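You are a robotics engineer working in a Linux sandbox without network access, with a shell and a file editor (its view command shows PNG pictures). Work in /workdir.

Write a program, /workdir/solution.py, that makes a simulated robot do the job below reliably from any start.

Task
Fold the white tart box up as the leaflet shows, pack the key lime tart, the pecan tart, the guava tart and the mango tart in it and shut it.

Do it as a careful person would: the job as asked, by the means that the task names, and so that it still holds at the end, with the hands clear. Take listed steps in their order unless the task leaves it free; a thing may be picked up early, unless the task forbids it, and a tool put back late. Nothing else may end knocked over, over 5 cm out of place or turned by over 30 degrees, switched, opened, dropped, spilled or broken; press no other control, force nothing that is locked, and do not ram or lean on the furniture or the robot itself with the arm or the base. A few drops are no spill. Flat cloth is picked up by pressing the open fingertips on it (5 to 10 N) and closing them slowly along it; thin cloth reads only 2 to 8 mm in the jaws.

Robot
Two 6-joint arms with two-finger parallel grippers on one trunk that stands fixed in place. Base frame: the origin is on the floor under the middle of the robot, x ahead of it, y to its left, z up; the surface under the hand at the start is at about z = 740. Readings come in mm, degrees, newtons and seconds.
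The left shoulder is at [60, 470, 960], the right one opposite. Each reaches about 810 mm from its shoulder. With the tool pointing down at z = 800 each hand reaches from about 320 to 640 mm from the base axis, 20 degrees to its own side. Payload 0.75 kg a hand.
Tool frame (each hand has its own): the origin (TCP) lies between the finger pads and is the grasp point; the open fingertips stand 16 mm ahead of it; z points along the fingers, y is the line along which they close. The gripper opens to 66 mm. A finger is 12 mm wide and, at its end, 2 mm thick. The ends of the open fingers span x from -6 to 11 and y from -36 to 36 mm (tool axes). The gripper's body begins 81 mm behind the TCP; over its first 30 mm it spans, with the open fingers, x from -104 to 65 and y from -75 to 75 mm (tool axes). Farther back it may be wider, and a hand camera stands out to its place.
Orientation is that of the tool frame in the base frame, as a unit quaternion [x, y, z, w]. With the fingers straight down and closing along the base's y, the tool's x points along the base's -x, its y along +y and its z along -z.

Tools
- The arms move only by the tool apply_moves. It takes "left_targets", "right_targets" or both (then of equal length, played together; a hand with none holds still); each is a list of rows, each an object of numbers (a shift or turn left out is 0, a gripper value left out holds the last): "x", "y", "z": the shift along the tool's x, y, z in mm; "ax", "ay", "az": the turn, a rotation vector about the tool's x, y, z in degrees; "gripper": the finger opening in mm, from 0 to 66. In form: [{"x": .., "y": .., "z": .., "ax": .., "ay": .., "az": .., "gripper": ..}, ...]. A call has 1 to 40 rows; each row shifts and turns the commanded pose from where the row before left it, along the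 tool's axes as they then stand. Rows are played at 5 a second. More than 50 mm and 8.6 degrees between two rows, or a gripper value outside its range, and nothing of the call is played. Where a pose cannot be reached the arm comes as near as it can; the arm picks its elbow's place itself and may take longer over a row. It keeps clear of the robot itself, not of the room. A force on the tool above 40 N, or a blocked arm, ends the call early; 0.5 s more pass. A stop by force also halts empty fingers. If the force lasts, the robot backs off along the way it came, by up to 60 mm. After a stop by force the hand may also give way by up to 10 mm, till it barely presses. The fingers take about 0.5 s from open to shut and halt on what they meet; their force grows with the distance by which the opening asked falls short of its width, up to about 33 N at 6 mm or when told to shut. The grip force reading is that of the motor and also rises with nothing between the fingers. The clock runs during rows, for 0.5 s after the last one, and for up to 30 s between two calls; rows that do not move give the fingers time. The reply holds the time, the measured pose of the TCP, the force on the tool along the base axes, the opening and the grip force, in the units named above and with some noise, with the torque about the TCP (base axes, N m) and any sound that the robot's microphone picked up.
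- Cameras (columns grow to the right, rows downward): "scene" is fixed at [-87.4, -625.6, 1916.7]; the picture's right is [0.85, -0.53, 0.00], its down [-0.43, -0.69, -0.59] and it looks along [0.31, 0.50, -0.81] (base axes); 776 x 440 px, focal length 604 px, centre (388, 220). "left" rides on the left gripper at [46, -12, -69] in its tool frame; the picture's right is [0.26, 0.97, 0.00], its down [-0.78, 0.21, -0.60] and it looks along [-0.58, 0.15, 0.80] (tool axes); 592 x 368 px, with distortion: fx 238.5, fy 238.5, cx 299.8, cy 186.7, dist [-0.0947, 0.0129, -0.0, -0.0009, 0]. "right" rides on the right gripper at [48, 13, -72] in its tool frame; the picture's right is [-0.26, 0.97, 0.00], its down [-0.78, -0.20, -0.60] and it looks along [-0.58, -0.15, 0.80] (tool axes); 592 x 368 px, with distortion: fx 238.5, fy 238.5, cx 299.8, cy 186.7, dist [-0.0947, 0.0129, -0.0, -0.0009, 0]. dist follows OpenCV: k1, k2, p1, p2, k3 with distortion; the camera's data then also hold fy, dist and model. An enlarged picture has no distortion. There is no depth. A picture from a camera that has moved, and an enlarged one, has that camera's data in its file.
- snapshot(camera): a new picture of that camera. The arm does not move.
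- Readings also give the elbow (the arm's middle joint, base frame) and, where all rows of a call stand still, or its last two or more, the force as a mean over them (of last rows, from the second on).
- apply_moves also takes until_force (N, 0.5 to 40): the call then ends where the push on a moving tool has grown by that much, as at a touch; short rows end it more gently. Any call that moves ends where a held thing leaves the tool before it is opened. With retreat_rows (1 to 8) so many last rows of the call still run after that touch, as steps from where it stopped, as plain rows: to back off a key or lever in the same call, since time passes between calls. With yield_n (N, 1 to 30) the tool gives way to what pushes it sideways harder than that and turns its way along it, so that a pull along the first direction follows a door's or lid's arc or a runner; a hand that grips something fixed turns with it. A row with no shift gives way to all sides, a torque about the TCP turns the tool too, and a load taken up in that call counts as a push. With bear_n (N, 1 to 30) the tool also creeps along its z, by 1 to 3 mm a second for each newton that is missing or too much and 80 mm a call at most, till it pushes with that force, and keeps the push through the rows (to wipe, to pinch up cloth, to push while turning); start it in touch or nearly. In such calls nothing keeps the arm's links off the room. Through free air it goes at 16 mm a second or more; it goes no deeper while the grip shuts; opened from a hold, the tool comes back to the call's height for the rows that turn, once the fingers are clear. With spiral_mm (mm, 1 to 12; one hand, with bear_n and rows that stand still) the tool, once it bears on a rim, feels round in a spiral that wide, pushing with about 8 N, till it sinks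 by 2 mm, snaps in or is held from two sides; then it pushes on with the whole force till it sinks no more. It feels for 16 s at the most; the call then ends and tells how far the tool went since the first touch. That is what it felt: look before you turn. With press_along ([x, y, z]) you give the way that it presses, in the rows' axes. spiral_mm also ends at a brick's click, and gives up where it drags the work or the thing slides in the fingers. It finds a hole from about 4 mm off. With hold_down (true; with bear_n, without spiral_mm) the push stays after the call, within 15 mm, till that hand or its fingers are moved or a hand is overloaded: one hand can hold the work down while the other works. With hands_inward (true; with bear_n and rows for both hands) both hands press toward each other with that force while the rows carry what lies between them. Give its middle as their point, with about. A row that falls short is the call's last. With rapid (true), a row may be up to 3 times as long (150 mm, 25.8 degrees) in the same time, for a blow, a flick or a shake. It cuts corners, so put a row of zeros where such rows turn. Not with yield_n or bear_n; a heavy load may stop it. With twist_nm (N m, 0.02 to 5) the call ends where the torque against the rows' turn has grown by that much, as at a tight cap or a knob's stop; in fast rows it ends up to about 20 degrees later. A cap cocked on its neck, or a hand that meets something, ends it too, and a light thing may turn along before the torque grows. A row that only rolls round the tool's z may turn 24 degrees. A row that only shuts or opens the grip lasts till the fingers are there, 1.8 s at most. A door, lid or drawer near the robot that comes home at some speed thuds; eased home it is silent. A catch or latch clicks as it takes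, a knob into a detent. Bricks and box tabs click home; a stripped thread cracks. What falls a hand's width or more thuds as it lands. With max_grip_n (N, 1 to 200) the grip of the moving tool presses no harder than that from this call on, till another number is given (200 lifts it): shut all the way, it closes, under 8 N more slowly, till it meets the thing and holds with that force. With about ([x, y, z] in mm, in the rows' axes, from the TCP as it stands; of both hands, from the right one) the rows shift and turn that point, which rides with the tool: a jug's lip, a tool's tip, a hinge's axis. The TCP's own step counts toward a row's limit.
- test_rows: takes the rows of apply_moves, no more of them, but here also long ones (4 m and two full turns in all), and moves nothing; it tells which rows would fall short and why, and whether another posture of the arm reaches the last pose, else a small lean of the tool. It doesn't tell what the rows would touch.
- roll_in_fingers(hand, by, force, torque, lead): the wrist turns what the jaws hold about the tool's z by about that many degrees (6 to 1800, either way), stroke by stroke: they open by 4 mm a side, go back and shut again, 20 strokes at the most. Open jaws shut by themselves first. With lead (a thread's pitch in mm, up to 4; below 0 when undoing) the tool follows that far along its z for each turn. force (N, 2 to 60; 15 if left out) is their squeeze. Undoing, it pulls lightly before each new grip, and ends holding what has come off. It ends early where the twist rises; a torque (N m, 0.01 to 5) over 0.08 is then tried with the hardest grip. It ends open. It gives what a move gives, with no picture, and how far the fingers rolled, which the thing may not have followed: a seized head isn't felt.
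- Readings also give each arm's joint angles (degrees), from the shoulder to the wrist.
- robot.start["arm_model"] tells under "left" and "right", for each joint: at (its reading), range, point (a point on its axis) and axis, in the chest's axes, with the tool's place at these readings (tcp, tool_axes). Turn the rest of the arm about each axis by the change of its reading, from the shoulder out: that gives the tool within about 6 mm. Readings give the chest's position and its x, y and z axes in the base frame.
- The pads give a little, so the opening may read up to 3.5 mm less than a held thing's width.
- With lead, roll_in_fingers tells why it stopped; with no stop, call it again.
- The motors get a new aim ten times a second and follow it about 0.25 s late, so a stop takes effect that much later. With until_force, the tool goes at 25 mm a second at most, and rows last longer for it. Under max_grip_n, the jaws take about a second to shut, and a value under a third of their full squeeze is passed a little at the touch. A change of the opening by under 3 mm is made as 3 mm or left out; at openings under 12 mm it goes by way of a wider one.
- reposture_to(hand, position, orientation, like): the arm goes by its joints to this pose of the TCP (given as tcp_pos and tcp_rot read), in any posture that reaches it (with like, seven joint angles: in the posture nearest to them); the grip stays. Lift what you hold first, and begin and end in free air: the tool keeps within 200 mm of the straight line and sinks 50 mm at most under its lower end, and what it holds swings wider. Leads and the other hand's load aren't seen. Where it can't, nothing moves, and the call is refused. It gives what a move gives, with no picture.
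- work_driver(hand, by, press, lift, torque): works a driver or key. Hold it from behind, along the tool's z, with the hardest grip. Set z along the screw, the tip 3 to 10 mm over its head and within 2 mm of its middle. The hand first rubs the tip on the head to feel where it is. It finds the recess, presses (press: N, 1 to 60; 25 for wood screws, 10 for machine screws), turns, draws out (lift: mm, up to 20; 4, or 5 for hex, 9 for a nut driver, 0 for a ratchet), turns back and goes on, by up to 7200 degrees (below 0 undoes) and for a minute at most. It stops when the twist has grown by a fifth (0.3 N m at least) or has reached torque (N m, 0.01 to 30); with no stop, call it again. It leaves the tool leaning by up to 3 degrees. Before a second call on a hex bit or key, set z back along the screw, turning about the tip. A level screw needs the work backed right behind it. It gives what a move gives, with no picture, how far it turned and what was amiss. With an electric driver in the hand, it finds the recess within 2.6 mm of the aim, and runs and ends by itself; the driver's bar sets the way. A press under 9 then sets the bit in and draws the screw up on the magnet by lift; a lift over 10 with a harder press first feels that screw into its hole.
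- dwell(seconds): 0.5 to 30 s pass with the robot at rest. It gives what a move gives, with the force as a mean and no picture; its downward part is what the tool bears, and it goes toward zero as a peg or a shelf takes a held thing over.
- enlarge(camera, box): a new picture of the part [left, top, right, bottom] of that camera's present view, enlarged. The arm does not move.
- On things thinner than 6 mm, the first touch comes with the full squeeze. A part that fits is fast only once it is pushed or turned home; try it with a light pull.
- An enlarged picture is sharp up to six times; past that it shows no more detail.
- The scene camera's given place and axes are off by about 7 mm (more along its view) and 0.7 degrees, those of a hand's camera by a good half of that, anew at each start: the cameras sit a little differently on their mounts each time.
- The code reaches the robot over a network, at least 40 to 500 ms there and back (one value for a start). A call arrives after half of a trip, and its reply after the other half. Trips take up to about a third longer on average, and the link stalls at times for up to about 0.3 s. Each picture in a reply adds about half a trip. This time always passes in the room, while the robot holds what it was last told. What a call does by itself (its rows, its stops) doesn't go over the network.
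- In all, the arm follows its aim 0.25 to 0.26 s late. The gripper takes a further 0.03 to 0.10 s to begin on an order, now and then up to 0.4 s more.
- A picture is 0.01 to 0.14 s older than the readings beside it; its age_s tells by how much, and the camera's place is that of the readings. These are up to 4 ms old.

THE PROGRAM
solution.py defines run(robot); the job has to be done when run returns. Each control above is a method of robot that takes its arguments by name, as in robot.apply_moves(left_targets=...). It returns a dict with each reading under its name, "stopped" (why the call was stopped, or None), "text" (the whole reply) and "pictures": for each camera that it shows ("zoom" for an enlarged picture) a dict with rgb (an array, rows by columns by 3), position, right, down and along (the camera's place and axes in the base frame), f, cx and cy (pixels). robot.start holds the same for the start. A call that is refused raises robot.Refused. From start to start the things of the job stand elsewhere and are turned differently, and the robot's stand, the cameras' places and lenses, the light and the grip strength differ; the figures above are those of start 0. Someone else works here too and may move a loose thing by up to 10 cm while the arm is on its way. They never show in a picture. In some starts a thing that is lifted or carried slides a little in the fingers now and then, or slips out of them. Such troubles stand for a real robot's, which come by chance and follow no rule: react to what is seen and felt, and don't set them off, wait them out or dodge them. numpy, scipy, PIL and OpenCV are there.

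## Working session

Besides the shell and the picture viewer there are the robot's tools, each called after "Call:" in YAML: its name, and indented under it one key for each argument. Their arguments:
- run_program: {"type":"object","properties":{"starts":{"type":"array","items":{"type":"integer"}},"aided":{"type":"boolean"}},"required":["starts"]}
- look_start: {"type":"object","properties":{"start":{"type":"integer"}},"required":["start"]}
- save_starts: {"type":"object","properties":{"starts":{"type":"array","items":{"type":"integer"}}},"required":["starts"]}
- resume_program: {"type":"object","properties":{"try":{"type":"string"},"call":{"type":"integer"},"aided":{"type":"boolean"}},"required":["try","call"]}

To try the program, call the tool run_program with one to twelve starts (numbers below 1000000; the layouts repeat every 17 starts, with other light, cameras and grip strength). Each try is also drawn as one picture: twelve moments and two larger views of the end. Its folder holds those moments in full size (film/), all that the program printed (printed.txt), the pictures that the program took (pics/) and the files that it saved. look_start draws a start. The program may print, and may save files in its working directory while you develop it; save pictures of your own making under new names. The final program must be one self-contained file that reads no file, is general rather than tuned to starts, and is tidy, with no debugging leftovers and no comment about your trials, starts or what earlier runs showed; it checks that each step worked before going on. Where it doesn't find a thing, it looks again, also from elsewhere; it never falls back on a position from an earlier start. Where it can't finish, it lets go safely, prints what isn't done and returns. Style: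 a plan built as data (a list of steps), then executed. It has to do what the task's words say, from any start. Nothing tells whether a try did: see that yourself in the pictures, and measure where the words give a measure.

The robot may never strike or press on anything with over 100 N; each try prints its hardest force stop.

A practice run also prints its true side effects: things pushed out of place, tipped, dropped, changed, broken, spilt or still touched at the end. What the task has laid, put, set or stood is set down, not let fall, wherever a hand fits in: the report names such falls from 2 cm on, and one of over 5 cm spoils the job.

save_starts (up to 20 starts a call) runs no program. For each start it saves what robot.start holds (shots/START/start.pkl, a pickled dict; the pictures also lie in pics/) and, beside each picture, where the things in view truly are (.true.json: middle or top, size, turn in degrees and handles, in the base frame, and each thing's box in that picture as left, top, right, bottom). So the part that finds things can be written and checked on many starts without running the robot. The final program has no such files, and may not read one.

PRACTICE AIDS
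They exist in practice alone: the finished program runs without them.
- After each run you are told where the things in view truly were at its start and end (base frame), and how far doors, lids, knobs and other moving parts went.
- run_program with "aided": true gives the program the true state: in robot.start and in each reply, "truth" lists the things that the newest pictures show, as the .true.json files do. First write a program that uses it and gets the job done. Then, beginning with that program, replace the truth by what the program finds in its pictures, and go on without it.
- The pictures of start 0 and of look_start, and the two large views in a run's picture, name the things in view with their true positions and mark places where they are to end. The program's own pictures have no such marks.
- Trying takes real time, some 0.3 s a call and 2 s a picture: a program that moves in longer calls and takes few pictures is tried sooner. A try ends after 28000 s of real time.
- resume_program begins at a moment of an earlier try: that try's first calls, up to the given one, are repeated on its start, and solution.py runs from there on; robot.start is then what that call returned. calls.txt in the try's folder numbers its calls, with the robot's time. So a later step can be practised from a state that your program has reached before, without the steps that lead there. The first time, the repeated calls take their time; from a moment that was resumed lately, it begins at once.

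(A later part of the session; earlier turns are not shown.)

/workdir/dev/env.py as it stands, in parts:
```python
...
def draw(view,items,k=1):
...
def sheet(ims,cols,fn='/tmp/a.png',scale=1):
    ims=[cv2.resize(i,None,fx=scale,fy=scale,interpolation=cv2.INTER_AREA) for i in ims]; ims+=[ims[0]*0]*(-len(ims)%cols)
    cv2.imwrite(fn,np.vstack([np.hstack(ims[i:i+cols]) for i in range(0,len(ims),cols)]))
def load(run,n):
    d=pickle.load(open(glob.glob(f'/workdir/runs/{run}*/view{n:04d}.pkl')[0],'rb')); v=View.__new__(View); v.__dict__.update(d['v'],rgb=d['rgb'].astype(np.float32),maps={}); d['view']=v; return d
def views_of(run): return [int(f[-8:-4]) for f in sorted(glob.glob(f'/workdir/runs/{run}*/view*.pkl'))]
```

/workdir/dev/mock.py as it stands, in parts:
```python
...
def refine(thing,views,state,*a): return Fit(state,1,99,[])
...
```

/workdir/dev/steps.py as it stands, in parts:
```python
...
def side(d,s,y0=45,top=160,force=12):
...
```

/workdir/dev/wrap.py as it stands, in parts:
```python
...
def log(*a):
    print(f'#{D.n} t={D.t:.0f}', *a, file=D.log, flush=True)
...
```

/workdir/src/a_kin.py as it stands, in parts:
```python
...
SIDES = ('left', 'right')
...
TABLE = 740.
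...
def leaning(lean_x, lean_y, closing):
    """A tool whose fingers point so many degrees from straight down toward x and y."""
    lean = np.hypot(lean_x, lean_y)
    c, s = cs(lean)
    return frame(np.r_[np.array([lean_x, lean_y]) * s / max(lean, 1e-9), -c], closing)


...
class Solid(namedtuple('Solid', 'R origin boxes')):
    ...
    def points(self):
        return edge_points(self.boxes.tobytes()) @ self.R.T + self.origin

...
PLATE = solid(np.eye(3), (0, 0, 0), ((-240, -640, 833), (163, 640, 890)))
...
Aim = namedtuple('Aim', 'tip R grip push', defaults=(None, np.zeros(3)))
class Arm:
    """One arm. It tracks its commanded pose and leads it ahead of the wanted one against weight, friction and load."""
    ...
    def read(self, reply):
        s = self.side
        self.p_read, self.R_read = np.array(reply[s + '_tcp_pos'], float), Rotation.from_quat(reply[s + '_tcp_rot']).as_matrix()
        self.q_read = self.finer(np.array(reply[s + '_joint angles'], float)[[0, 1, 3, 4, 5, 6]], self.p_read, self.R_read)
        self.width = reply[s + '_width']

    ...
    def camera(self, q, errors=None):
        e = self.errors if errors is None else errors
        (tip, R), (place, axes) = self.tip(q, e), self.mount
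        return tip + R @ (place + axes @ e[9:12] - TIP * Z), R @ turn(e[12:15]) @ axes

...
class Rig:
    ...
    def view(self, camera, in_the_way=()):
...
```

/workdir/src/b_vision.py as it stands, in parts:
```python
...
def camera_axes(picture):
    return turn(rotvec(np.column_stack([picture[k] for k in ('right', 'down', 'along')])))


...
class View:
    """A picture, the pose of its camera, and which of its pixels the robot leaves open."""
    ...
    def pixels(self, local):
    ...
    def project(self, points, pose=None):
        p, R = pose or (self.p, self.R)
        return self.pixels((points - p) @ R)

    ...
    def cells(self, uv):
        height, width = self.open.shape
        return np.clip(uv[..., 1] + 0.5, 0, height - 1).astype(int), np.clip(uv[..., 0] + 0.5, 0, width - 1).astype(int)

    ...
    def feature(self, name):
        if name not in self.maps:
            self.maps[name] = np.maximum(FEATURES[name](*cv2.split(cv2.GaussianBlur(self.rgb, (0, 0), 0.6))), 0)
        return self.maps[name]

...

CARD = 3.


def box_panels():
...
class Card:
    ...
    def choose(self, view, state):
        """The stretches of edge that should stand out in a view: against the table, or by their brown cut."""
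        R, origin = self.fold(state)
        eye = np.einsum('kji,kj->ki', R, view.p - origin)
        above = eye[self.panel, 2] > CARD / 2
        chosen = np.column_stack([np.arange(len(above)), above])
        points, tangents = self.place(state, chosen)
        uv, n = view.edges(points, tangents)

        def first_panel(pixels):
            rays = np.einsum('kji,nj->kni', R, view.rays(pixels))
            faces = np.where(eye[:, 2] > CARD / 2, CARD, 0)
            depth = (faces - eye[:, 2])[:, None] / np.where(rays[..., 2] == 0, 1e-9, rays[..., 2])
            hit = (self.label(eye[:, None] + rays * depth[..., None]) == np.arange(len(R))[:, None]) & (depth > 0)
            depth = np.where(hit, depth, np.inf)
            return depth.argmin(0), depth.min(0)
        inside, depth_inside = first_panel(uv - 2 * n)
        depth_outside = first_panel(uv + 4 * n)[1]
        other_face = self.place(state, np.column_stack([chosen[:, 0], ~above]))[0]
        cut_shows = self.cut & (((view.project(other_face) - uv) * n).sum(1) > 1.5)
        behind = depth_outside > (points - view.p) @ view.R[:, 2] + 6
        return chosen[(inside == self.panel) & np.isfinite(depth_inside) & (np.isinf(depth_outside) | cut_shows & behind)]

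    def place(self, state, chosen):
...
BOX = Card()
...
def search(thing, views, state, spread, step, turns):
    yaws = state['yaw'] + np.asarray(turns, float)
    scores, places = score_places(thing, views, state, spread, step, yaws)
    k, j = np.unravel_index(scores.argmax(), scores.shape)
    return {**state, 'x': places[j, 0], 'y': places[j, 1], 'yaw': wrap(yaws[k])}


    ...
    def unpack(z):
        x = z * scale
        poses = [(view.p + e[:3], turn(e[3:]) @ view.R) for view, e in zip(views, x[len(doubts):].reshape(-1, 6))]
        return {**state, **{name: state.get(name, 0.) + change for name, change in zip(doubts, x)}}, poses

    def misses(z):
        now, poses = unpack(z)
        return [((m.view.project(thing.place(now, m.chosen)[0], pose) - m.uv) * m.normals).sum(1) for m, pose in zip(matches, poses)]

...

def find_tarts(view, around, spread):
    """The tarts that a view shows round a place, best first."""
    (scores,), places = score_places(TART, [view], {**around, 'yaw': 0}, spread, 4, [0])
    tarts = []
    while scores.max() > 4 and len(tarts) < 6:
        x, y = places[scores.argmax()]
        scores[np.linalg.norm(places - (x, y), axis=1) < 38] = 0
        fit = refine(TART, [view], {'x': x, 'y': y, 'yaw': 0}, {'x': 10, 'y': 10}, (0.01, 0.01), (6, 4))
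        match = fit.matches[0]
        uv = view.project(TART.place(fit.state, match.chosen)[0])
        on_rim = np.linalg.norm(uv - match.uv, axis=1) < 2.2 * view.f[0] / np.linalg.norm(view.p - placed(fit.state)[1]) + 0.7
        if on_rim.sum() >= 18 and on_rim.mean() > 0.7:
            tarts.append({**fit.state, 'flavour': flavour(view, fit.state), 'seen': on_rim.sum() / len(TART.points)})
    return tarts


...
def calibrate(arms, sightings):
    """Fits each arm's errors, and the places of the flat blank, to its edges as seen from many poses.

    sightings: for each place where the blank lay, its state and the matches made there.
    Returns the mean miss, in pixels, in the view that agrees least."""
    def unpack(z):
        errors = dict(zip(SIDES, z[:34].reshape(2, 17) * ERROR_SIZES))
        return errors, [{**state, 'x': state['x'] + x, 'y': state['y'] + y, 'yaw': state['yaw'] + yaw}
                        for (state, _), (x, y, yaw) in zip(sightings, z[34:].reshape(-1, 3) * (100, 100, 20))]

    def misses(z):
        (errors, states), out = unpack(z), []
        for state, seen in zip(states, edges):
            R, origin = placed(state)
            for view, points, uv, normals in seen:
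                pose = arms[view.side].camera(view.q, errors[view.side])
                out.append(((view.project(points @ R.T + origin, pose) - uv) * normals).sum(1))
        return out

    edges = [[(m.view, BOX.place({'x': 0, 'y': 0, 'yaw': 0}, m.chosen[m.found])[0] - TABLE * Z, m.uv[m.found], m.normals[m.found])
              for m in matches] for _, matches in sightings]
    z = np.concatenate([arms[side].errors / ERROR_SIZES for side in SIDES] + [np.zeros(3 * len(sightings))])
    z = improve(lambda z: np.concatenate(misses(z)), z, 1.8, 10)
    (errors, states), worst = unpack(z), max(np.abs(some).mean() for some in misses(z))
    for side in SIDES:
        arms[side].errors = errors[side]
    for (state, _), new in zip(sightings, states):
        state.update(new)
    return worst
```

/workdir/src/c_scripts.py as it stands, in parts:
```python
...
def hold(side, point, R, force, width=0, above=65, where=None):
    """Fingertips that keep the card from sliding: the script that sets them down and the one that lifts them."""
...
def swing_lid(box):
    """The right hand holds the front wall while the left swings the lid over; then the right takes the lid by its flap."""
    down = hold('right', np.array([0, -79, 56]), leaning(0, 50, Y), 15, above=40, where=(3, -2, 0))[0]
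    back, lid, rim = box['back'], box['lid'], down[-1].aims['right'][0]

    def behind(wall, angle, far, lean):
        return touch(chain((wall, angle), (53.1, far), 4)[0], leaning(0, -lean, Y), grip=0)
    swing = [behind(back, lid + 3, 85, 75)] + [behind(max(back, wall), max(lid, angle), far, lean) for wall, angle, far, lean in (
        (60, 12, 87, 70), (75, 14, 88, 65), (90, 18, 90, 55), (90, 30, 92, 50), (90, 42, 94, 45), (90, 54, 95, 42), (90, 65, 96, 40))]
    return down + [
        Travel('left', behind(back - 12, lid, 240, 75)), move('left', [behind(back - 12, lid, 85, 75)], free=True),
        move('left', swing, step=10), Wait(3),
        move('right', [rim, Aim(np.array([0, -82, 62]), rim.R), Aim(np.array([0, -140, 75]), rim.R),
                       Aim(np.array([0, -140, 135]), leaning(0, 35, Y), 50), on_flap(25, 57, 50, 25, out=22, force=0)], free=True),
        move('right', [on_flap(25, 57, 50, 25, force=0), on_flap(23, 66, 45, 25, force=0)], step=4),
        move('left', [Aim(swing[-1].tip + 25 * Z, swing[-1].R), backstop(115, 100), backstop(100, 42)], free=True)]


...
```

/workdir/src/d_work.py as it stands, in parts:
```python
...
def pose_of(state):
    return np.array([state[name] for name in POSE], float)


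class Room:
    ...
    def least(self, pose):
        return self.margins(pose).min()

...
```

View /tmp/a.png

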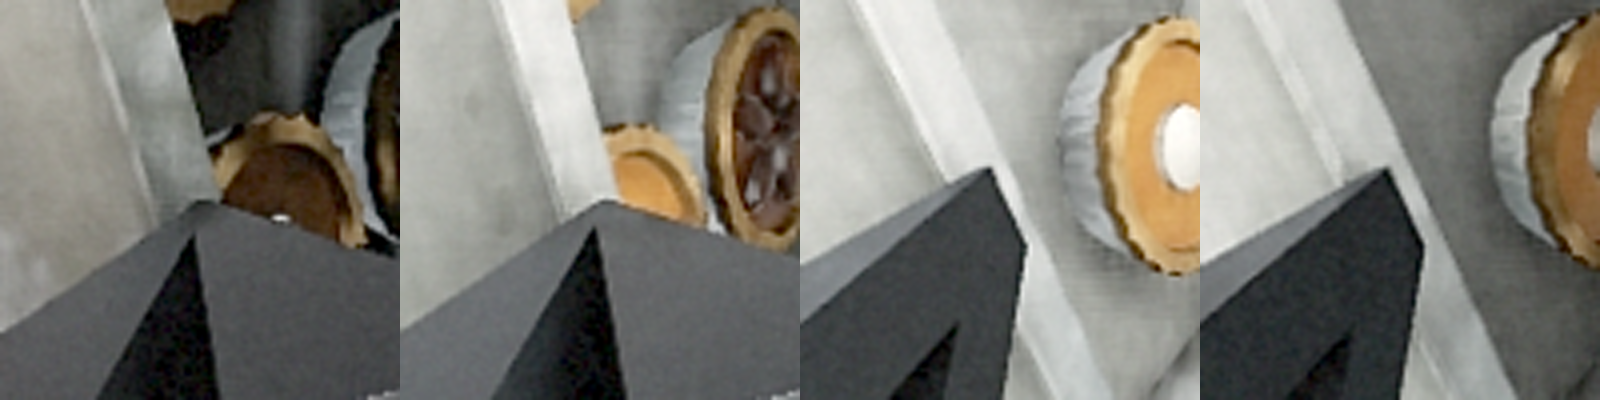

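```bash
cd /workdir; python3 - <<'E'
import re
p='src/c_scripts.py'; s=open(p).read()
s=s.replace('''    """The right hand holds the front wall while the left swings the lid over; then the right takes the lid by its flap."""
    down = hold('right', np.array([0, -79, 56]), leaning(0, 50, Y), 15, above=40, where=(3, -2, 0))[0]''','''    """The back of a right finger holds the front wall while the left hand swings the lid over; then the right takes the flap."""
    down = hold('right', np.array([0, -68, 54]), leaning(0, 55, Y), 15, above=42, where=(3, -2, 0))[0]''')
s=s.replace('''Aim(np.array([0, -82, 62]), rim.R), Aim(np.array([0, -140, 75]), rim.R),''','''Aim(np.array([0, -78, 63]), rim.R), Aim(np.array([0, -140, 75]), rim.R),''')
open(p,'w').write(s)
E
cat /tmp/t12.py; cat dev/mock.py; grep -v "   go" runs/070_start6/log.txt | sed -n '/STEP 10/,$p' | cut -c1-200 | head -24
```

```text
exec(open('/workdir/dev/env.py').read())
ims=[]
for run in ('070_start2','070_start12'):
    for n in views_of(run)[2:7]:
        d=load(run,n); v=d['view']; st={**d['box'],**{k:d['true'][k] for k in POSE}}
        rough=search(BOX,[v],st,(140,140),10,range(-20,21,4)); f=refine(BOX,[v],rough,{'x':10,'y':10,'yaw':4},(8,3),(14,9,5,3,2))
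        m=f.matches[0]; print(run,n,v.side,v.q.round(),f'{f.share:.2f}/{f.count}',v.f,v.c,v.dist.round(3).tolist())
        im=np.ascontiguousarray(v.rgb[:,:,::-1].astype(np.uint8)); im[v.open==0]=im[v.open==0]//2+np.array([60,0,0],np.uint8)
        for p,g in zip(m.uv,m.found): cv2.circle(im,tuple(np.rint(p).astype(int).tolist()),2,(0,255,0) if g else (255,0,255),-1)
        ims.append(im)
sheet(ims,3,scale=0.85)
# offline run of the planner with ideal perception: python3 dev/mock.py layout...
exec(open('/workdir/dev/env.py').read())
import traceback
L=pickle.load(open('/workdir/dev/layouts.pkl','rb')); V='-v' in sys.argv
class Mock:
    class Refused(Exception): pass
    def __init__(s,k): s.start=pickle.load(open(f'/workdir/shots/{k}/start.pkl','rb')); s.t=0
    def apply_moves(s,**kw):
        for h in SIDES:
            for r in kw.get(h+'_targets',[]):
                assert np.linalg.norm([r[k] for k in 'xyz'])<=50 and np.linalg.norm([r[k] for k in('ax','ay','az')])<=8.6
                if 'gripper' in r: J.arms[h].width=43 if kw.get('max_grip_n')==3.5 else r['gripper']
        J.clicks+=kw.get('max_grip_n')==10; s.t+=0.2*len(kw.get('left_targets') or kw['right_targets'])+0.9
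        return dict(stopped=None,text='heard: click' if kw.get('max_grip_n')==10 else '')
    def dwell(s,seconds): s.t+=seconds; return {}
def learn(s): s.q_read=s.q
Arm.learn=learn
_rows=Arm.rows
def rows(s,path):
    out=_rows(s,path)
    if S['free']:
        return out
    o=J.other(s.side); things=[PLATE]+(leaflet_solids(J.leaflet) if J.leaflet else [])
    for r,st in out[::3]+out[-1:]:
        own=s.solids(st[0],r.get('gripper'))
        for n,g in (('fixed',gap(own,things)),('arms',gap(own,o.solids()) if not S['both'] else 99),('turn',spare_turn(st[0]))):
            if g<S['min'].get(n,(99,))[0]: S['min'][n]=(round(g),S['step'])
    return out
Arm.rows=rows
_go=Rig.go
def go(s,aims,*a,**k): S['both']=len(aims)>1; _go(s,aims,*a,**k)
Rig.go=go
def look(s,creases=()):
    eyes=ON_LID if 20<s.box['back']<70 else ON_BASE; o=placed(s.box)[1]
    for side,(eye,t) in eyes.items():
        s.vantage(side,o+eye,o+t); d=np.linalg.norm(s.arms[side].camera(s.arms[side].q)[0]-o-eye)
        if d>5 and V: print('    vantage off',side,round(d))
    s.robot.t+=2
Job.look=look; Job.glance=lambda s,side:None; Rig.view=lambda s,*a:None
_drag=Job.drag; _carry=Job.carry
def drag(s,goal):
    _drag(s,goal); d=goal-spot(s.box); s.box=posed(spot(s.box)+unit(d)*min(np.linalg.norm(d),110)*0.8,s.box); S['moves'].append('d')
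    if V: print('    drag',pose_of(s.box))
def carry(s,goal,st):
    _carry(s,goal,st); S['moves'].append('c')
    if V: print('    carry',goal)
Job.drag,Job.carry=drag,carry
_route=Job.route
def route(s,room,goal):
    m,p=_route(s,room,goal)
    if V and len(p)>8: print('    route',round(m),np.array(p)[::2].round().astype(int).tolist())
    return m,p
Job.route=route
def find_leaflet(j): j.leaflet=L[K]['leaflet']
def find_blank(j): j.box={**dict.fromkeys(BOX.names[1:],0.),**L[K]['box']}
def calibrate_arms(j,n):
    ms=[]
    for side,arm in j.arms.items():
        j.retire(j.other(side).side)
        for q in varied_poses(j,side,n):
            j.travel(side,Aim(*arm.tip(q),66)); v=View.__new__(View); v.side,v.q=side,q; ms.append(Match(v,0,0,0,0))
            if '-c' in sys.argv: print('    cal',side,q.round(),(arm.camera(q)[0]-placed(j.box)[1]).round())
    j.sightings.append((j.box,ms))
def measure_leaflet(j):
    R,origin=placed(j.leaflet); [j.view_from('left',(300,origin[1]+y,1000),origin+R@(40,y,80)) for y in (-90,90)]
def find_tin(j):
    next(over_tin(j)); j.tin=j.tin or dict(L[K]['tin']); j.tin_home=j.tin_home or j.tin
def refine(thing,views,state,*a): return Fit(state,1,99,[])
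def find_tarts(view,around,spread):
    R,o=placed(J.tin); return [dict(posed((*(o+R@(x,y,0))[:2],0)),flavour=n) for (n,_),(x,y) in zip(TARTS,((-41,-41),(41,-41),(41,41),(-41,41)))]
def packed(j,place): return True
def is_shut(j): j.box.update(back=90,lid=90,flap=90); return True
SURVEY=[s._replace(act=globals().get(s.act.__name__,s.act)) for s in SURVEY]
_attempt=attempt
def attempt(j,step):
    S['step']=step.name
    if V: print(step.name,round(j.robot.t))
    return _attempt(j,step)
for K in [int(a) for a in sys.argv[1:] if a[0]!='-']:
    S=dict(min={},free='-f' in sys.argv,moves=[],step=''); t=time.time(); J=Job(Mock(K))
    ok=execute(J,SURVEY) and execute(J,plan(1 if abs(wrap(J.box['yaw']))<90 else -1))
    print(K,ok,round(J.robot.t),'s sim',round(time.time()-t),'s cpu',''.join(S['moves']),S['min'],flush=True)
#122 t=367 STEP 10 fold an ear in
#124 t=375   refine box right 0.89/113 [407.5  87.3  -6.1] moved [ 0.4 -0.8 -0.1] err side-=-2.8 ear-+=+2.6 x=+1.4 y=-5.1 yaw=-0.4
#128 t=385   refine box left 0.85/60 [407.1  87.8  -6. ] moved [-0.  -0.3 -0. ] err side-=-2.8 ear-+=+2.6 x=+0.9 y=-5.1 yaw=-0.4
#140 t=413   fit(44) 0.94/327 x=408.2 y=89.1 yaw=-5.8 ear-+=88.3 ['17/0.50'] err x=+2.1 y=-4.6 yaw=-0.1 1.8s
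#140 t=413   fit(150) 0.94/327 x=408.2 y=89.1 yaw=-5.8 ear-+=88.3 ['17/0.50'] err x=+2.1 y=-4.6 yaw=-0.1 2.3s
#144 t=425   fit(44) 0.80/373 x=407.6 y=89.2 yaw=-5.7 ear-+=88.1 ['4/0.33'] err x=+1.4 y=-4.5 yaw=-0.1 1.8s
#144 t=425   fit(150) 0.80/373 x=407.6 y=89.2 yaw=-5.7 ear-+=88.1 ['4/0.33'] err x=+1.4 y=-4.5 yaw=-0.1 2.4s
#148 t=439   fit(44) 0.88/409 x=407.9 y=89.6 yaw=-5.9 ear-+=91.2 ['7/0.44'] err x=+1.7 y=-4.1 yaw=-0.3 1.8s
#148 t=439   fit(150) 0.88/409 x=407.9 y=89.6 yaw=-5.9 ear-+=91.2 ['7/0.44'] err x=+1.7 y=-4.1 yaw=-0.3 2.4s
#148 t=439 RAISED the box cannot be made out
#148 t=439 STEP 10 fold an ear in
#150 t=448   refine box right 0.92/119 [408.   89.1  -5.9] moved [0.9 1.  0. ] err x=+1.8 y=-4.6 yaw=-0.3
#154 t=457   refine box left 0.91/127 [406.8  89.8  -6. ] moved [-0.3  1.7 -0. ] err x=+0.4 y=-4.4 yaw=-0.7
#166 t=486   fit(44) 0.93/327 x=408.5 y=89.4 yaw=-5.8 ear-+=90.1 ['17/0.50'] err side-=-2.6 x=+2.1 y=-4.8 yaw=-0.5 1.2s
#166 t=486   fit(150) 0.93/327 x=408.5 y=89.4 yaw=-5.8 ear-+=90.1 ['17/0.50'] err side-=-2.6 x=+2.1 y=-4.8 yaw=-0.5 1.6s
#170 t=496   fit(44) 0.84/365 x=407.8 y=89.8 yaw=-5.7 ear-+=87.5 ['5/0.42'] err side-=-2.8 ear-+=-3.6 x=+1.4 y=-4.4 yaw=-0.4 1.1s
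#170 t=496   fit(150) 0.84/365 x=407.8 y=89.8 yaw=-5.7 ear-+=87.5 ['5/0.42'] err side-=-2.8 ear-+=-3.6 x=+1.4 y=-4.4 yaw=-0.4 1.6s
#174 t=509   fit(44) 0.90/415 x=408.2 y=89.4 yaw=-5.9 ear-+=88.0 ['0/0.00'] err ear-+=-3.1 x=+1.8 y=-4.8 yaw=-0.6 1.2s
#174 t=509   fit(150) 0.90/415 x=408.2 y=89.4 yaw=-5.9 ear-+=88.0 ['0/0.00'] err ear-+=-3.1 x=+1.8 y=-4.8 yaw=-0.6 1.5s
#174 t=509 RAISED the box cannot be made out
#174 t=509 STEP 10 fold an ear in
#176 t=516   refine box right 0.91/118 [408.5  89.1  -5.9] moved [1.3 1.  0.1] err ear-+=-3.1 x=+2.0 y=-5.1 yaw=-0.6
#180 t=525   refine box left 0.91/133 [407.1  90.   -5.9] moved [-0.   1.9  0.1] err ear-+=-3.1 x=+0.1 y=-4.7 yaw=-0.4
#192 t=556   fit(44) 0.94/329 x=408.9 y=89.2 yaw=-5.8 ear-+=90.4 ['18/0.53'] err side-=-2.6 x=+1.7 y=-4.5 yaw=-0.2 1.2s
```

```bash
cd /workdir; cat > /tmp/t13.py <<'E'
import re,glob,collections
rows=collections.defaultdict(list)
for f in sorted(glob.glob('/workdir/runs/0[67]*/log.txt')):
    for l in open(f):
        m=re.search(r"fit\(44\) ([\d.]+)/(\d+) (.*) \[(.*)\] err(.*) \S+s$",l.strip())
        if not m or not m.group(4): continue
        names=[t.split('=')[0] for t in m.group(3).split()][3:]; sup=re.findall(r"(\d+)/([\d.]+)",m.group(4)); err=dict(re.findall(r"(\S+)=([-+][\d.]+)",m.group(5)))
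        if len(names)!=len(sup): continue
        for n,(c,s) in zip(names,sup):
            k=n+(' (side step)' if len(names)==3 and n.startswith('ear') else '')
            rows[k].append((float(s),int(c),float(m.group(1)),abs(float(err.get(n,0))),f.split('/')[-2]))
for k,v in rows.items():
    v.sort(); print(k,len(v),' '.join(f"{c}/{s:.2f}{'!'+str(round(e)) if e>6 else ''}{'(%.2f)'%w if w<=.6 else ''}" for s,c,w,e,r in v if s<0.72 or e>6))
E
python3 /tmp/t13.py; python3 - <<'E'
exec(open('/workdir/dev/env.py').read())
ims=[]
for n in (139,140,143,144):
    d=load('070_start6',n); st={**d['box'],'x':408.2,'y':89.1,'yaw':-5.8,('ear',-1,1):88.3}
    f=refine(BOX,[d['view']],st,{'x':5,'y':5,'yaw':2}); ims.append(draw(d['view'],[(BOX,f.state)],1.3))
sheet(ims,2)
E
```

```text
side+ 19 
ear++ (side step) 19 31/0.61
ear+- (side step) 19 
side- 33 49/0.71
ear-+ (side step) 33 0/0.00 0/0.00!19 0/0.00 0/0.00 0/0.00!19 0/0.00!21 0/0.00!20 0/0.00 0/0.00 1/0.50 12/0.60 7/0.64
ear-- (side step) 33 21/0.60 32/0.67 21/0.70 24/0.71
ear-+ 40 0/0.00 0/0.00 5/0.31 4/0.33 8/0.36 6/0.38 8/0.38 5/0.42 5/0.42 5/0.42 5/0.42 5/0.42 13/0.43 7/0.44 6/0.50 6/0.50 15/0.50 17/0.50 17/0.50 17/0.50 15/0.52 16/0.52 18/0.53 14/0.58 10/0.59 15/0.60 19/0.61 17/0.65 19/0.66 16/0.67 22/0.67 21/0.68 22/0.69 21/0.70
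ear-- 23 11/0.38 16/0.41 12/0.44 13/0.48 10/0.50 19/0.51 19/0.63 15/0.71
ear++ 17 14/0.58 19/0.61 15/0.62 14/0.67 15/0.68 15/0.68
ear+- 22 2/0.33 4/0.57 8/0.62 8/0.67 5/0.71
front 59 38/0.40 38/0.59 47/0.67 49/0.67 47/0.73!50(0.24) 87/0.74!53(0.36) 67/0.76!49(0.34) 75/0.83!10 118/0.90!6
rim 10 35/0.64!70 42/0.66!56(0.36) 57/0.74!43 75/0.83!39 21/0.84!33(0.24) 67/0.85!27 88/0.88!48 32/0.89!47(0.34) 107/0.92!41 97/0.97!8
inner 10 0/0.00!32(0.24) 0/0.00!70 42/0.66!26(0.36) 35/0.74!29 43/0.74!34 57/0.74!50 87/0.88!42 106/0.93!38 97/0.98!8 10/1.00!25(0.34)
back 33 16/0.14(0.17) 49/0.31!78(0.27) 56/0.31(0.36) 38/0.35!86(0.58) 39/0.35!86(0.56) 39/0.36!86(0.57) 86/0.42!28(0.58) 68/0.44!27(0.59) 49/0.45!87 55/0.47 53/0.48!87 61/0.49!86 55/0.50 64/0.55 65/0.55 124/0.70
lid 44 1/0.01!34(0.06) 16/0.11!7(0.12) 14/0.16!40(0.23) 25/0.16(0.18) 27/0.23(0.22) 16/0.25!55(0.17) 39/0.35!60(0.56) 38/0.36!58(0.58) 39/0.36!60(0.57) 55/0.36!29(0.36) 44/0.39!55(0.27) 81/0.41!34(0.58) 59/0.44!28(0.53) 63/0.44!34(0.59) 54/0.47!60 54/0.50!60 64/0.54 63/0.55!58 88/0.58!34 94/0.65 44/0.66!58 95/0.67 49/0.69!56 102/0.69 48/0.71!57 114/0.86!8
wing+ 81 4/0.09!13(0.42) 5/0.11!9(0.44) 7/0.11!23(0.52) 5/0.12!9(0.44) 6/0.13(0.47) 5/0.15(0.39) 12/0.15!38(0.42) 12/0.15!38(0.42) 14/0.16!39(0.42) 10/0.17!33(0.54) 10/0.17!33(0.55) 6/0.18(0.38) 7/0.19(0.38) 9/0.19(0.54) 11/0.19!31(0.53) 13/0.19!25(0.53) 13/0.19!13(0.60) 11/0.20!35(0.54) 12/0.20!55(0.35) 13/0.20!55(0.35) 13/0.21!46(0.44) 14/0.21!24(0.52) 14/0.23!24(0.53) 16/0.24!36(0.52) 15/0.25!43(0.43) 12/0.26!35(0.41) 17/0.28!23(0.54) 17/0.28!23(0.56) 10/0.31!37(0.38) 18/0.33(0.43) 20/0.33(0.41) 23/0.33(0.57) 22/0.35(0.45) 23/0.38!20(0.51) 24/0.39!26(0.45) 28/0.41!14(0.57) 14/0.44!42(0.40) 17/0.49(0.39) 17/0.49!29(0.45) 18/0.58(0.39) 32/0.58 15/0.60(0.40) 15/0.60(0.40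) 21/0.60(0.48) 44/0.66 48/0.66 50/0.69 18/0.78!6 29/0.85!7
wing- 26 16/0.53 21/0.57 21/0.60 43/0.60 22/0.63 47/0.64 63/0.68 29/0.69 21/0.70 23/0.70 50/0.70
flap 12 15/0.37 32/0.52 33/0.54 38/0.54 35/0.56 35/0.56 39/0.56 38/0.60
```

View /tmp/a.png

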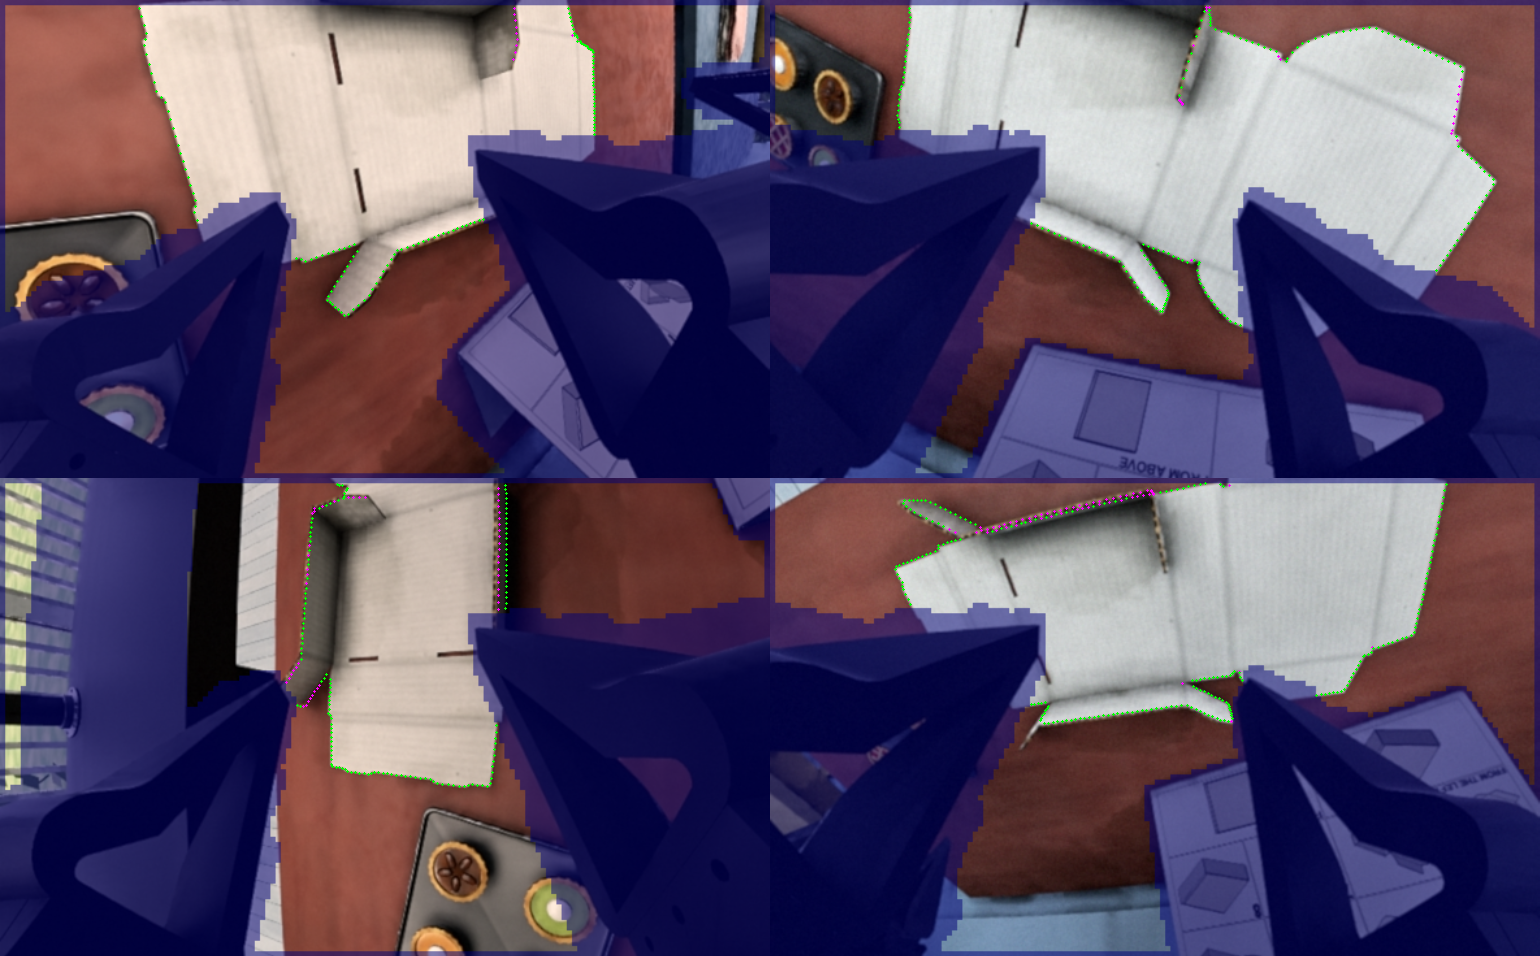

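```bash
cd /workdir; python3 /tmp/t12.py; grep -v "   go" runs/070_start2/log.txt | cut -c1-170 | head -26;  grep -v "   go" runs/070_start12/log.txt | cut -c1-170 | head -26
```

```text
070_start2 5 left [ 46.  13. 118.  22.  37. -61.] 0.75/80 [238.5 238.5] [299.3 186.2] [-0.095, 0.013, -0.0, -0.001, 0.0]
070_start2 7 left [  5.  18. 109.  20.  86.  -2.] 0.78/134 [238.5 238.5] [299.3 186.2] [-0.095, 0.013, -0.0, -0.001, 0.0]
070_start2 9 left [ 60.  55.  59. -13. 113.  13.] 0.98/97 [238.5 238.5] [299.3 186.2] [-0.095, 0.013, -0.0, -0.001, 0.0]
070_start2 11 left [ 49.  30. 100.  -9.  87.  57.] 0.89/99 [238.5 238.5] [299.3 186.2] [-0.095, 0.013, -0.0, -0.001, 0.0]
070_start2 13 left [ 32.  18. 120.  55.  47. 131.] 0.52/63 [238.5 238.5] [299.3 186.2] [-0.095, 0.013, -0.0, -0.001, 0.0]
070_start12 5 left [  53.   35.   83.   -7.   85. -134.] 0.65/56 [238.5 238.5] [299.3 186.2] [-0.095, 0.013, -0.0, -0.001, 0.0]
070_start12 7 left [ 48.  10. 124.  20.  23. -95.] 0.21/16 [238.5 238.5] [299.3 186.2] [-0.095, 0.013, -0.0, -0.001, 0.0]
070_start12 9 left [ 16.  18. 117.  16.  68.   7.] 0.97/83 [238.5 238.5] [299.3 186.2] [-0.095, 0.013, -0.0, -0.001, 0.0]
070_start12 11 left [ 57.  58.  53. -15. 115.  10.] 0.99/84 [238.5 238.5] [299.3 186.2] [-0.095, 0.013, -0.0, -0.001, 0.0]
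070_start12 13 left [ 56.  31.  91. -12.  94. 120.] 0.72/71 [238.5 238.5] [299.3 186.2] [-0.095, 0.013, -0.0, -0.001, 0.0]
#0 t=0 STEP 0 find the leaflet
#1 t=0   refine leaflet None 1.00/144 [605.1 111.2 -11.3] moved [-2.9  7.2  0.7] 
#1 t=0   -> ok 
#1 t=0 STEP 1 find the blank
#2 t=0   refine box None 1.00/210 [288.7 143.9   9.9] moved [-3.3 15.9 -2.1] err x=-6.3 y=-5.7 yaw=-0.3
#2 t=0   -> ok 
#2 t=0 STEP 2 calibrate the arms
#5 t=11   refine box left 0.78/82 [312.5 129.6  10.9] moved [-6.2 15.6  1. ] err x=+17.5 y=-20.1 yaw=+0.7
#5 t=11   calibrate miss 0.44 err x=+1.8 y=-3.4 yaw=-0.1
#7 t=16   refine box left 0.78/134 [279.5 156.6   9.9] moved [ 2.8  0.4 -0.2] err x=-15.4 y=+7.0 yaw=-0.3
#7 t=16   calibrate miss 1.25 err x=-5.2 y=+2.1 yaw=+2.2
#9 t=21   refine box left 0.98/97 [283.5 153.5   9.9] moved [3.8 1.7 1.5] err x=-11.5 y=+3.9 yaw=-0.3
#9 t=21   calibrate miss 1.77 err x=-6.2 y=+2.7 yaw=+1.1
#11 t=24   refine box left 0.88/98 [288.2 153.4  11.4] moved [-0.6  1.1  0.1] err x=-6.8 y=+3.7 yaw=+1.2
#11 t=24   calibrate miss 1.87 err x=-6.6 y=+3.3 yaw=+0.6
#13 t=30   refine box left 0.52/64 [285.4 152.6  11.4] moved [-2.9 -0.4  0.6] err x=-9.6 y=+3.0 yaw=+1.3
#16 t=44   refine box right 0.68/112 [293.9 155.3   9.9] moved [-4.4  2.3 -0.9] err x=-1.1 y=+5.6 yaw=-0.3
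#16 t=44   calibrate miss 1.88 err x=-11.0 y=+5.7 yaw=-0.1
#18 t=49   refine box right 0.69/149 [283.6 148.    9.9] moved [-0.3  2.7 -0.2] err x=-11.3 y=-1.6 yaw=-0.2
#18 t=49   calibrate miss 1.88 err x=-10.2 y=+4.2 yaw=+0.2
#20 t=55   refine box right 0.87/85 [283.4 155.1  10.5] moved [-1.3  1.2  0.2] err x=-11.5 y=+5.4 yaw=+0.3
#20 t=55   calibrate miss 1.87 err x=-7.8 y=+4.1 yaw=+0.6
#22 t=60   refine box right 0.66/79 [286.9 152.3  10.7] moved [-0.2 -1.5 -0. ] err x=-8.1 y=+2.6 yaw=+0.5
#22 t=60   calibrate miss 1.87 err x=-7.4 y=+3.7 yaw=+0.7
#24 t=63   refine box right 0.70/69 [285.4 153.4  11. ] moved [-2.2  0.   0.1] err x=-9.6 y=+3.8 yaw=+0.8
#24 t=63   calibrate miss 1.87 err x=-7.5 y=+3.8 yaw=+0.7
#0 t=0 STEP 0 find the leaflet
#1 t=0   refine leaflet None 0.99/142 [620.9 296.6  -8.4] moved [-11.1  12.6   0.6] 
#1 t=0   -> ok 
#1 t=0 STEP 1 find the blank
#2 t=0   refine box None 0.98/227 [316.2 147.1  10.7] moved [ 0.2 19.1 -1.3] err x=-2.5 y=+10.4 yaw=+0.1
#2 t=0   -> ok 
#2 t=0 STEP 2 calibrate the arms
#5 t=14   refine box left 0.65/56 [301.9 131.8   5.2] moved [-4.3  4.7  2.5] err x=-16.8 y=-4.9 yaw=-5.4
#5 t=14   calibrate miss 0.32 err x=-20.9 y=+7.5 yaw=-3.3
#7 t=20   refine box left 0.44/40 [280.9 185.1  11.6] moved [ 3.1 -9.1  0.3] err x=-37.7 y=+48.5 yaw=+1.0
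#9 t=28   refine box left 0.97/83 [294.  138.1   9.1] moved [ 6.2 -6.1 -2.3] err x=-24.6 y=+1.4 yaw=-1.6
#9 t=28   calibrate miss 1.01 err x=-9.9 y=+1.4 yaw=+1.0
#11 t=31   refine box left 0.99/84 [305.5 138.5  12.1] moved [-3.3 -9.6  0.4] err x=-13.2 y=+1.8 yaw=+1.5
#11 t=31   calibrate miss 2.67 err x=-9.5 y=-0.8 yaw=-1.7
#13 t=37   refine box left 0.72/71 [328.2 123.   11. ] moved [-10.9  -2.9  -1.9] err x=+9.5 y=-13.6 yaw=+0.4
#13 t=37   calibrate miss 2.16 err x=-13.1 y=+0.9 yaw=-5.1
#16 t=49   refine box right 0.60/98 [322.2 107.3  12.6] moved [-3.4  9.7 -1. ] err x=+3.5 y=-29.4 yaw=+2.0
#16 t=49   calibrate miss 2.18 err x=+2.4 y=+3.3 yaw=-2.4
#18 t=54   refine box right 0.82/176 [322.2 151.1   8.5] moved [1.1 1.2 0.2] err x=+3.5 y=+14.4 yaw=-2.2
#18 t=54   calibrate miss 2.18 err x=+4.1 y=+7.6 yaw=-2.2
#20 t=60   refine box right 0.60/56 [328.5 138.9   8.2] moved [ 5.7 -5.4 -0.3] err x=+9.8 y=+2.2 yaw=-2.5
#20 t=60   calibrate miss 2.18 err x=+4.0 y=+8.2 yaw=-2.4
#22 t=63   refine box right 0.80/74 [320.2 147.5   8.1] moved [-2.6  2.6 -0.2] err x=+1.5 y=+10.8 yaw=-2.6
#22 t=63   calibrate miss 2.16 err x=+5.7 y=+5.0 yaw=-1.4
#24 t=67   refine box right 0.78/66 [325.  143.1   9.2] moved [ 0.6  1.5 -0.1] err x=+6.4 y=+6.5 yaw=-1.5
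#24 t=67   calibrate miss 2.15 err x=+7.1 y=+5.6 yaw=-1.0
```

View /tmp/a.png

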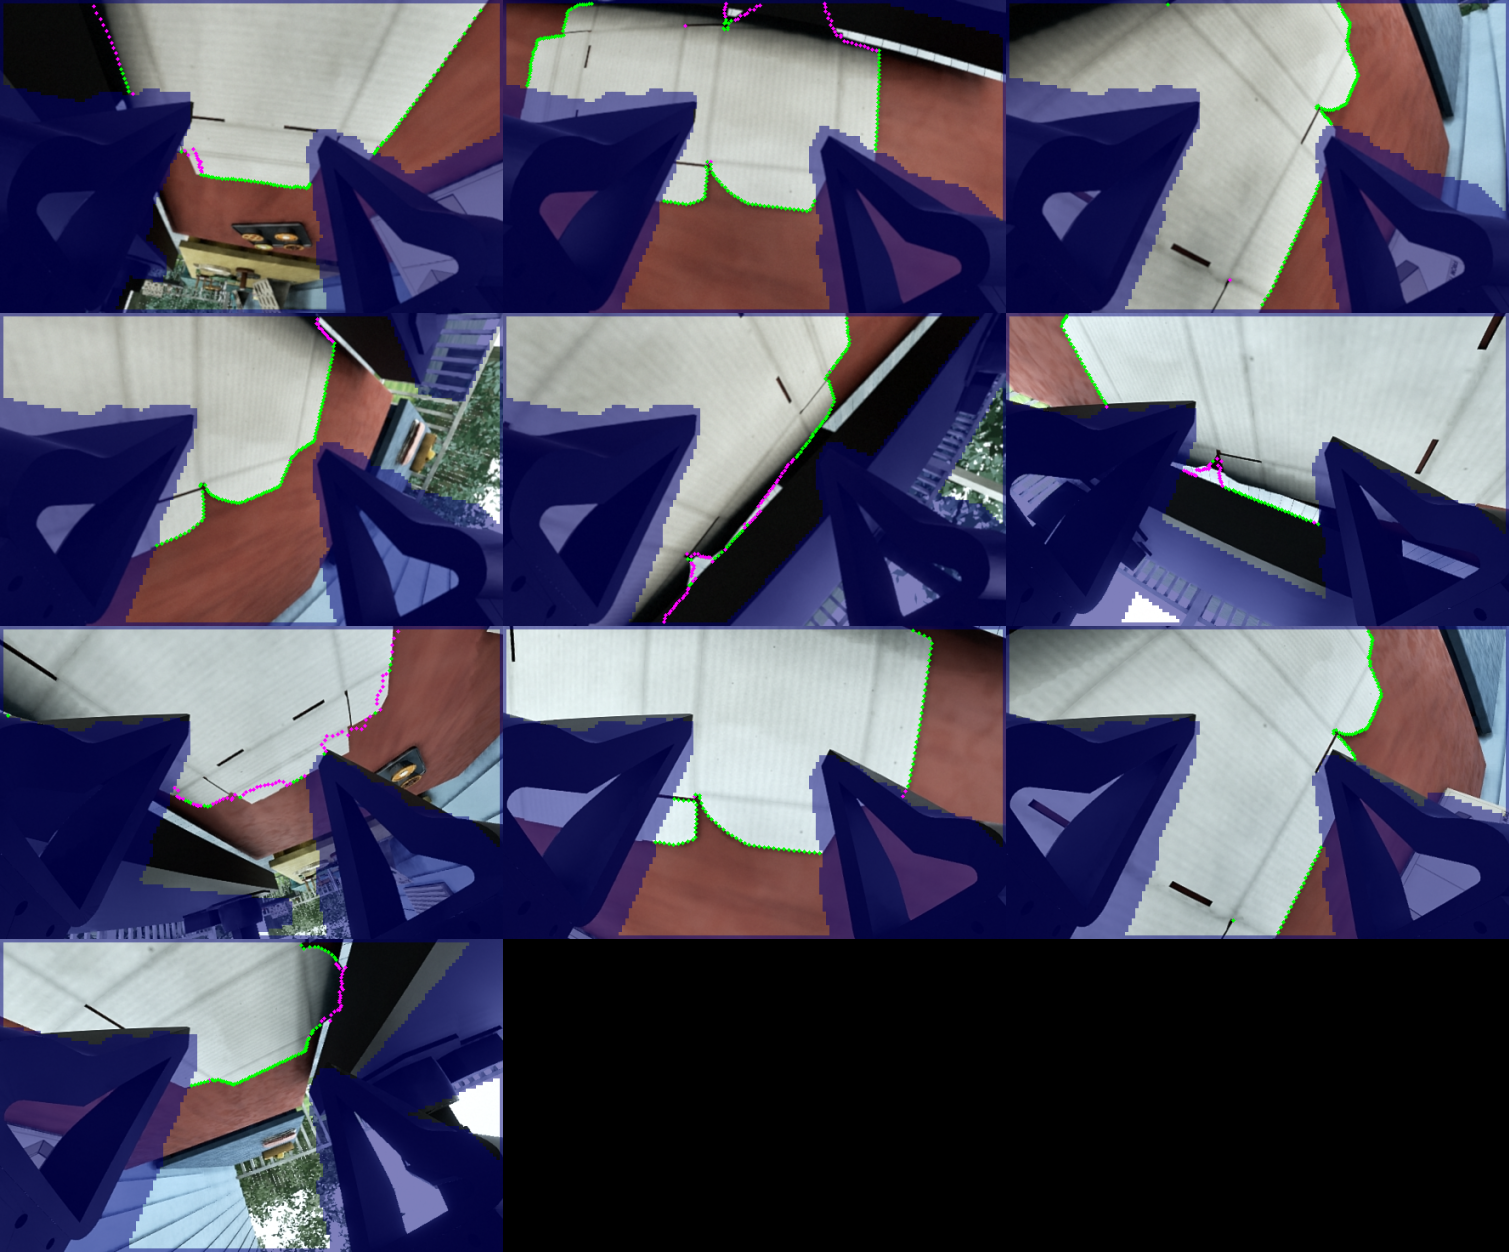

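```bash
cd /workdir; python3 - <<'E'
exec(open('/workdir/dev/env.py').read())
# where is the table's near edge in the 17 layouts?
for k in range(17):
    st=pickle.load(open(f'/workdir/shots/{k}/start.pkl','rb')); pic=st['pictures']['scene']; v=View(pic,(np.array(pic['position']),camera_axes(pic)),[PLATE])
    out=[]
    for y in (-250,0,450,600):
        xs=np.arange(100,320,2.); uv=v.project(np.column_stack([xs,0*xs+y,0*xs+TABLE])); c=v.rgb[v.cells(uv)]; red=(c[:,0]-c[:,1])>0.25*c[:,0]+5
        out.append(int(xs[red.argmax()]) if red.any() else None)
    print(k,out,np.round(pic['position']))
E
```

```text
0 [222, None, 214, 208] [ -87. -626. 1917.]
1 [260, None, 204, 140] [  38.  744. 1391.]
2 [170, None, 174, 152] [ 146.  831. 1421.]
3 [None, 168, 166, 154] [ 206.  743. 1437.]
4 [254, 250, 246, 192] [-294.  818. 1722.]
5 [262, 262, None, 260] [-461. -853. 1888.]
6 [242, 240, None, 100] [-222.  497. 1367.]
7 [308, 176, None, 166] [ 118.  792. 1551.]
8 [220, 220, 210, 186] [ 238.  702. 1381.]
9 [None, 202, 196, 196] [-386. -888. 2087.]
10 [262, None, 194, 194] [  47. -776. 1842.]
11 [168, 170, 174, 182] [ 287.  934. 1267.]
12 [192, 188, 182, 138] [ 110.  822. 1399.]
13 [172, 244, 244, 244] [-179. -438. 1338.]
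14 [None, 196, 204, 206] [ -70. 1364. 1988.]
15 [238, 240, None, 108] [-492. 1241. 1822.]
16 [210, 206, 208, 208] [ 158.  942. 1526.]
```

```bash
cd /workdir; python3 - <<'E'
p='src/b_vision.py'; s=open(p).read()
s=s.replace('''        return chosen[(inside == self.panel) & np.isfinite(depth_inside) & (np.isinf(depth_outside) | cut_shows & behind)]
''','''        stands_out = np.isinf(depth_outside) & (points[:, 0] > TABLE_EDGE) | cut_shows & behind & np.isfinite(depth_outside)
        return chosen[(inside == self.panel) & np.isfinite(depth_inside) & stands_out]
''')
s=s.replace('''CARD = 3.
''','''CARD = 3.
TABLE_EDGE = 192.  # card that is nearer to the robot than this is not seen against the table
''')
s=s.replace('''    Returns the mean miss, in pixels, in the view that agrees least."""''','''    Returns the mean miss in each view, in pixels."""''')
s=s.replace('''    (errors, states), worst = unpack(z), max(np.abs(some).mean() for some in misses(z))
''','''    errors, states = unpack(z)
''')
s=s.replace('''        state.update(new)
    return worst''','''        state.update(new)
    return np.array([np.abs(some).mean() for some in misses(z)])''')
s=s.replace('''def find_tarts(view, around, spread):''','''def match_blank(view, state):
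    """The edges of the flat blank against the table, in a view whose pose is only roughly known; None if too few are found."""
    rough = search(BOX, [view], state, (140, 140), 10, range(-20, 21, 4))
    fit = refine(BOX, [view], rough, {'x': 10, 'y': 10, 'yaw': 4}, (8, 3), (14, 9, 5, 3, 2))
    match = fit.matches[0]
    found = match.found & (view.feature('not table')[view.cells(match.uv + 3 * match.normals)] < 60)
    return match._replace(found=found) if fit.share > 0.65 and found.sum() > 45 else None


def find_tarts(view, around, spread):''')
open(p,'w').write(s)
E
cat > /tmp/t14.py <<'E'
exec(open('/workdir/dev/env.py').read())
for run in sys.argv[1:]:
    S=pickle.load(open(f'/workdir/runs/{run}/states.pkl','rb')); keys=sorted(S); sts={k:pickle.loads(S[k]) for k in keys}
    first=[k for k in keys if sts[k][0]==2][0]; arms={}
    for h in SIDES: arms[h]=Arm.__new__(Arm); arms[h].__dict__.update(sts[first][2][h])
    sightings=[]
    for step in (2,6):
        ks=[k for k in keys if sts[k][0]==step]
        if not ks: continue
        k=ks[-1] if len(ks)==1 or step==6 else ks[0]; end=min([x for x in keys if x>k]); state=dict(sts[k][3]['box']); ms=[]; out=''
        for n in views_of(run):
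            if k<n<=end:
                d=load(run,n); v=d['view']
                if v.side is None: continue
                v.p,v.R=arms[v.side].camera(v.q); m=match_blank(v,state); true=d['true'] or true
                out+=f' {v.side[0]}{m.found.sum() if m else "-"}'
                if m: ms.append(m); miss=calibrate(arms,sightings+[(state,ms)])
        sightings.append((state,ms)); print(run,step,out,'miss',(miss*10).round().astype(int),'err',pose_of(state)-pose_of(true),flush=True)
E
python3 /tmp/t14.py 070_start2 070_start12 070_start1 070_start7 070_start10 070_start28; for r in 1 7 10 28; do grep "calibrate miss" runs/070_start$r/log.txt | tail -1; done
```

```text
070_start2 2  l84 l106 l95 l91 l- r94 r143 r68 r58 r54 l84 l103 l95 l92 l- r94 r143 r69 r58 r54 miss [1 1 2 2 2 2 1 2 2 1 1 2 2 2 2 2 2 2] err [-8.6  3.7  0.4]
070_start12 2  l- l96 l72 l82 l52 r81 r146 r52 r60 r55 miss [ 9  6  5  3  5  6 12 14  9] err [-0.5  1.7  0.2]
070_start1 2  l88 l88 l73 l103 l94 r117 r177 r54 r62 r64 l88 l87 l73 l103 l94 r117 r177 r54 r62 r64 l88 l87 l73 l103 l94 r117 r177 r54 r62 r64 l88 l87 l73 l103 l94 r117 r177 r54 r62 r64 l88 l87 l73 l103 l94 r117 r- r- r- miss [1 3 4 3 3 3 2 4 2 2 1 3 4 3 3 3 2 4 2 2 1 3 4 3 3 3 2 4 2 2 1 3 4 3 3 3 2 4 2 2 1 3 4 3 3 3] err [ -75.8 -240.5  -28.5]
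070_start1 6  l- l59 l51 l- l- r103 r95 r117 r79 r139 l- r- l- r103 r95 r117 r79 r139 r- l84 l- r- r- r- r103 r95 l- r- l- r103 r139 r- l- r- l- miss [  1   3   4   4   3   3   2   4   1   1   1   3   4   4   3   3   2   4   1   1   1   3   4   4   3   3   2   4   1   1   1   3   4   4   3   3   2   4   1   1   1   3   4   4   3   3   5
   4   3   2   4   5   3   3   2   4   5   3 395   3   2   3   3] err [ -74.7 -240.4  -28.3]
070_start7 2  l- l90 l70 l88 l87 r77 r137 r154 r73 r61 miss [3 4 3 2 1 2 3 5 5] err [5.9 1.  0. ]
070_start7 6  l47 l111 l107 l76 l89 r133 r82 r52 r112 r108 miss [3 3 3 3 2 2 3 3 3 3 4 4 5 3 3 2 3 3 3] err [ 4.2 -0.  -0.1]
070_start10 2  l104 l108 l89 l134 l- r- r- r- r50 r61 miss [23 24 30 28 28 25] err [-1.9 -7.2 -0.5]
070_start10 6  l88 l100 l113 l106 l142 r120 r93 r86 r152 r94 miss [ 3  3  4  3  4 12  1  2  3  2  3  4  4  4  5  5] err [-5.4 -7.7 -1.2]
070_start28 2  l92 l74 l84 l103 l99 r114 r174 r71 r- r- miss [ 8  7  8  5  6  7  7 13] err [ 3.9 -3.6 -0.5]
070_start28 6  l66 l77 l77 l- l- r108 r181 r144 r- r47 miss [2 4 4 3 3 4 2 2 3 2 4 3 3 2 3] err [ 6.  -3.1 -0.2]
#54 t=168   calibrate miss 0.44 err x=+7.0 y=-2.1 yaw=-0.1
#76 t=184   calibrate miss 0.45 err x=+3.7 y=+0.1 yaw=-0.1
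#66 t=198   calibrate miss 1.04 err x=-4.3 y=-7.1 yaw=-1.1
#66 t=169   calibrate miss 0.48 err x=+5.2 y=-3.7 yaw=-0.2
```

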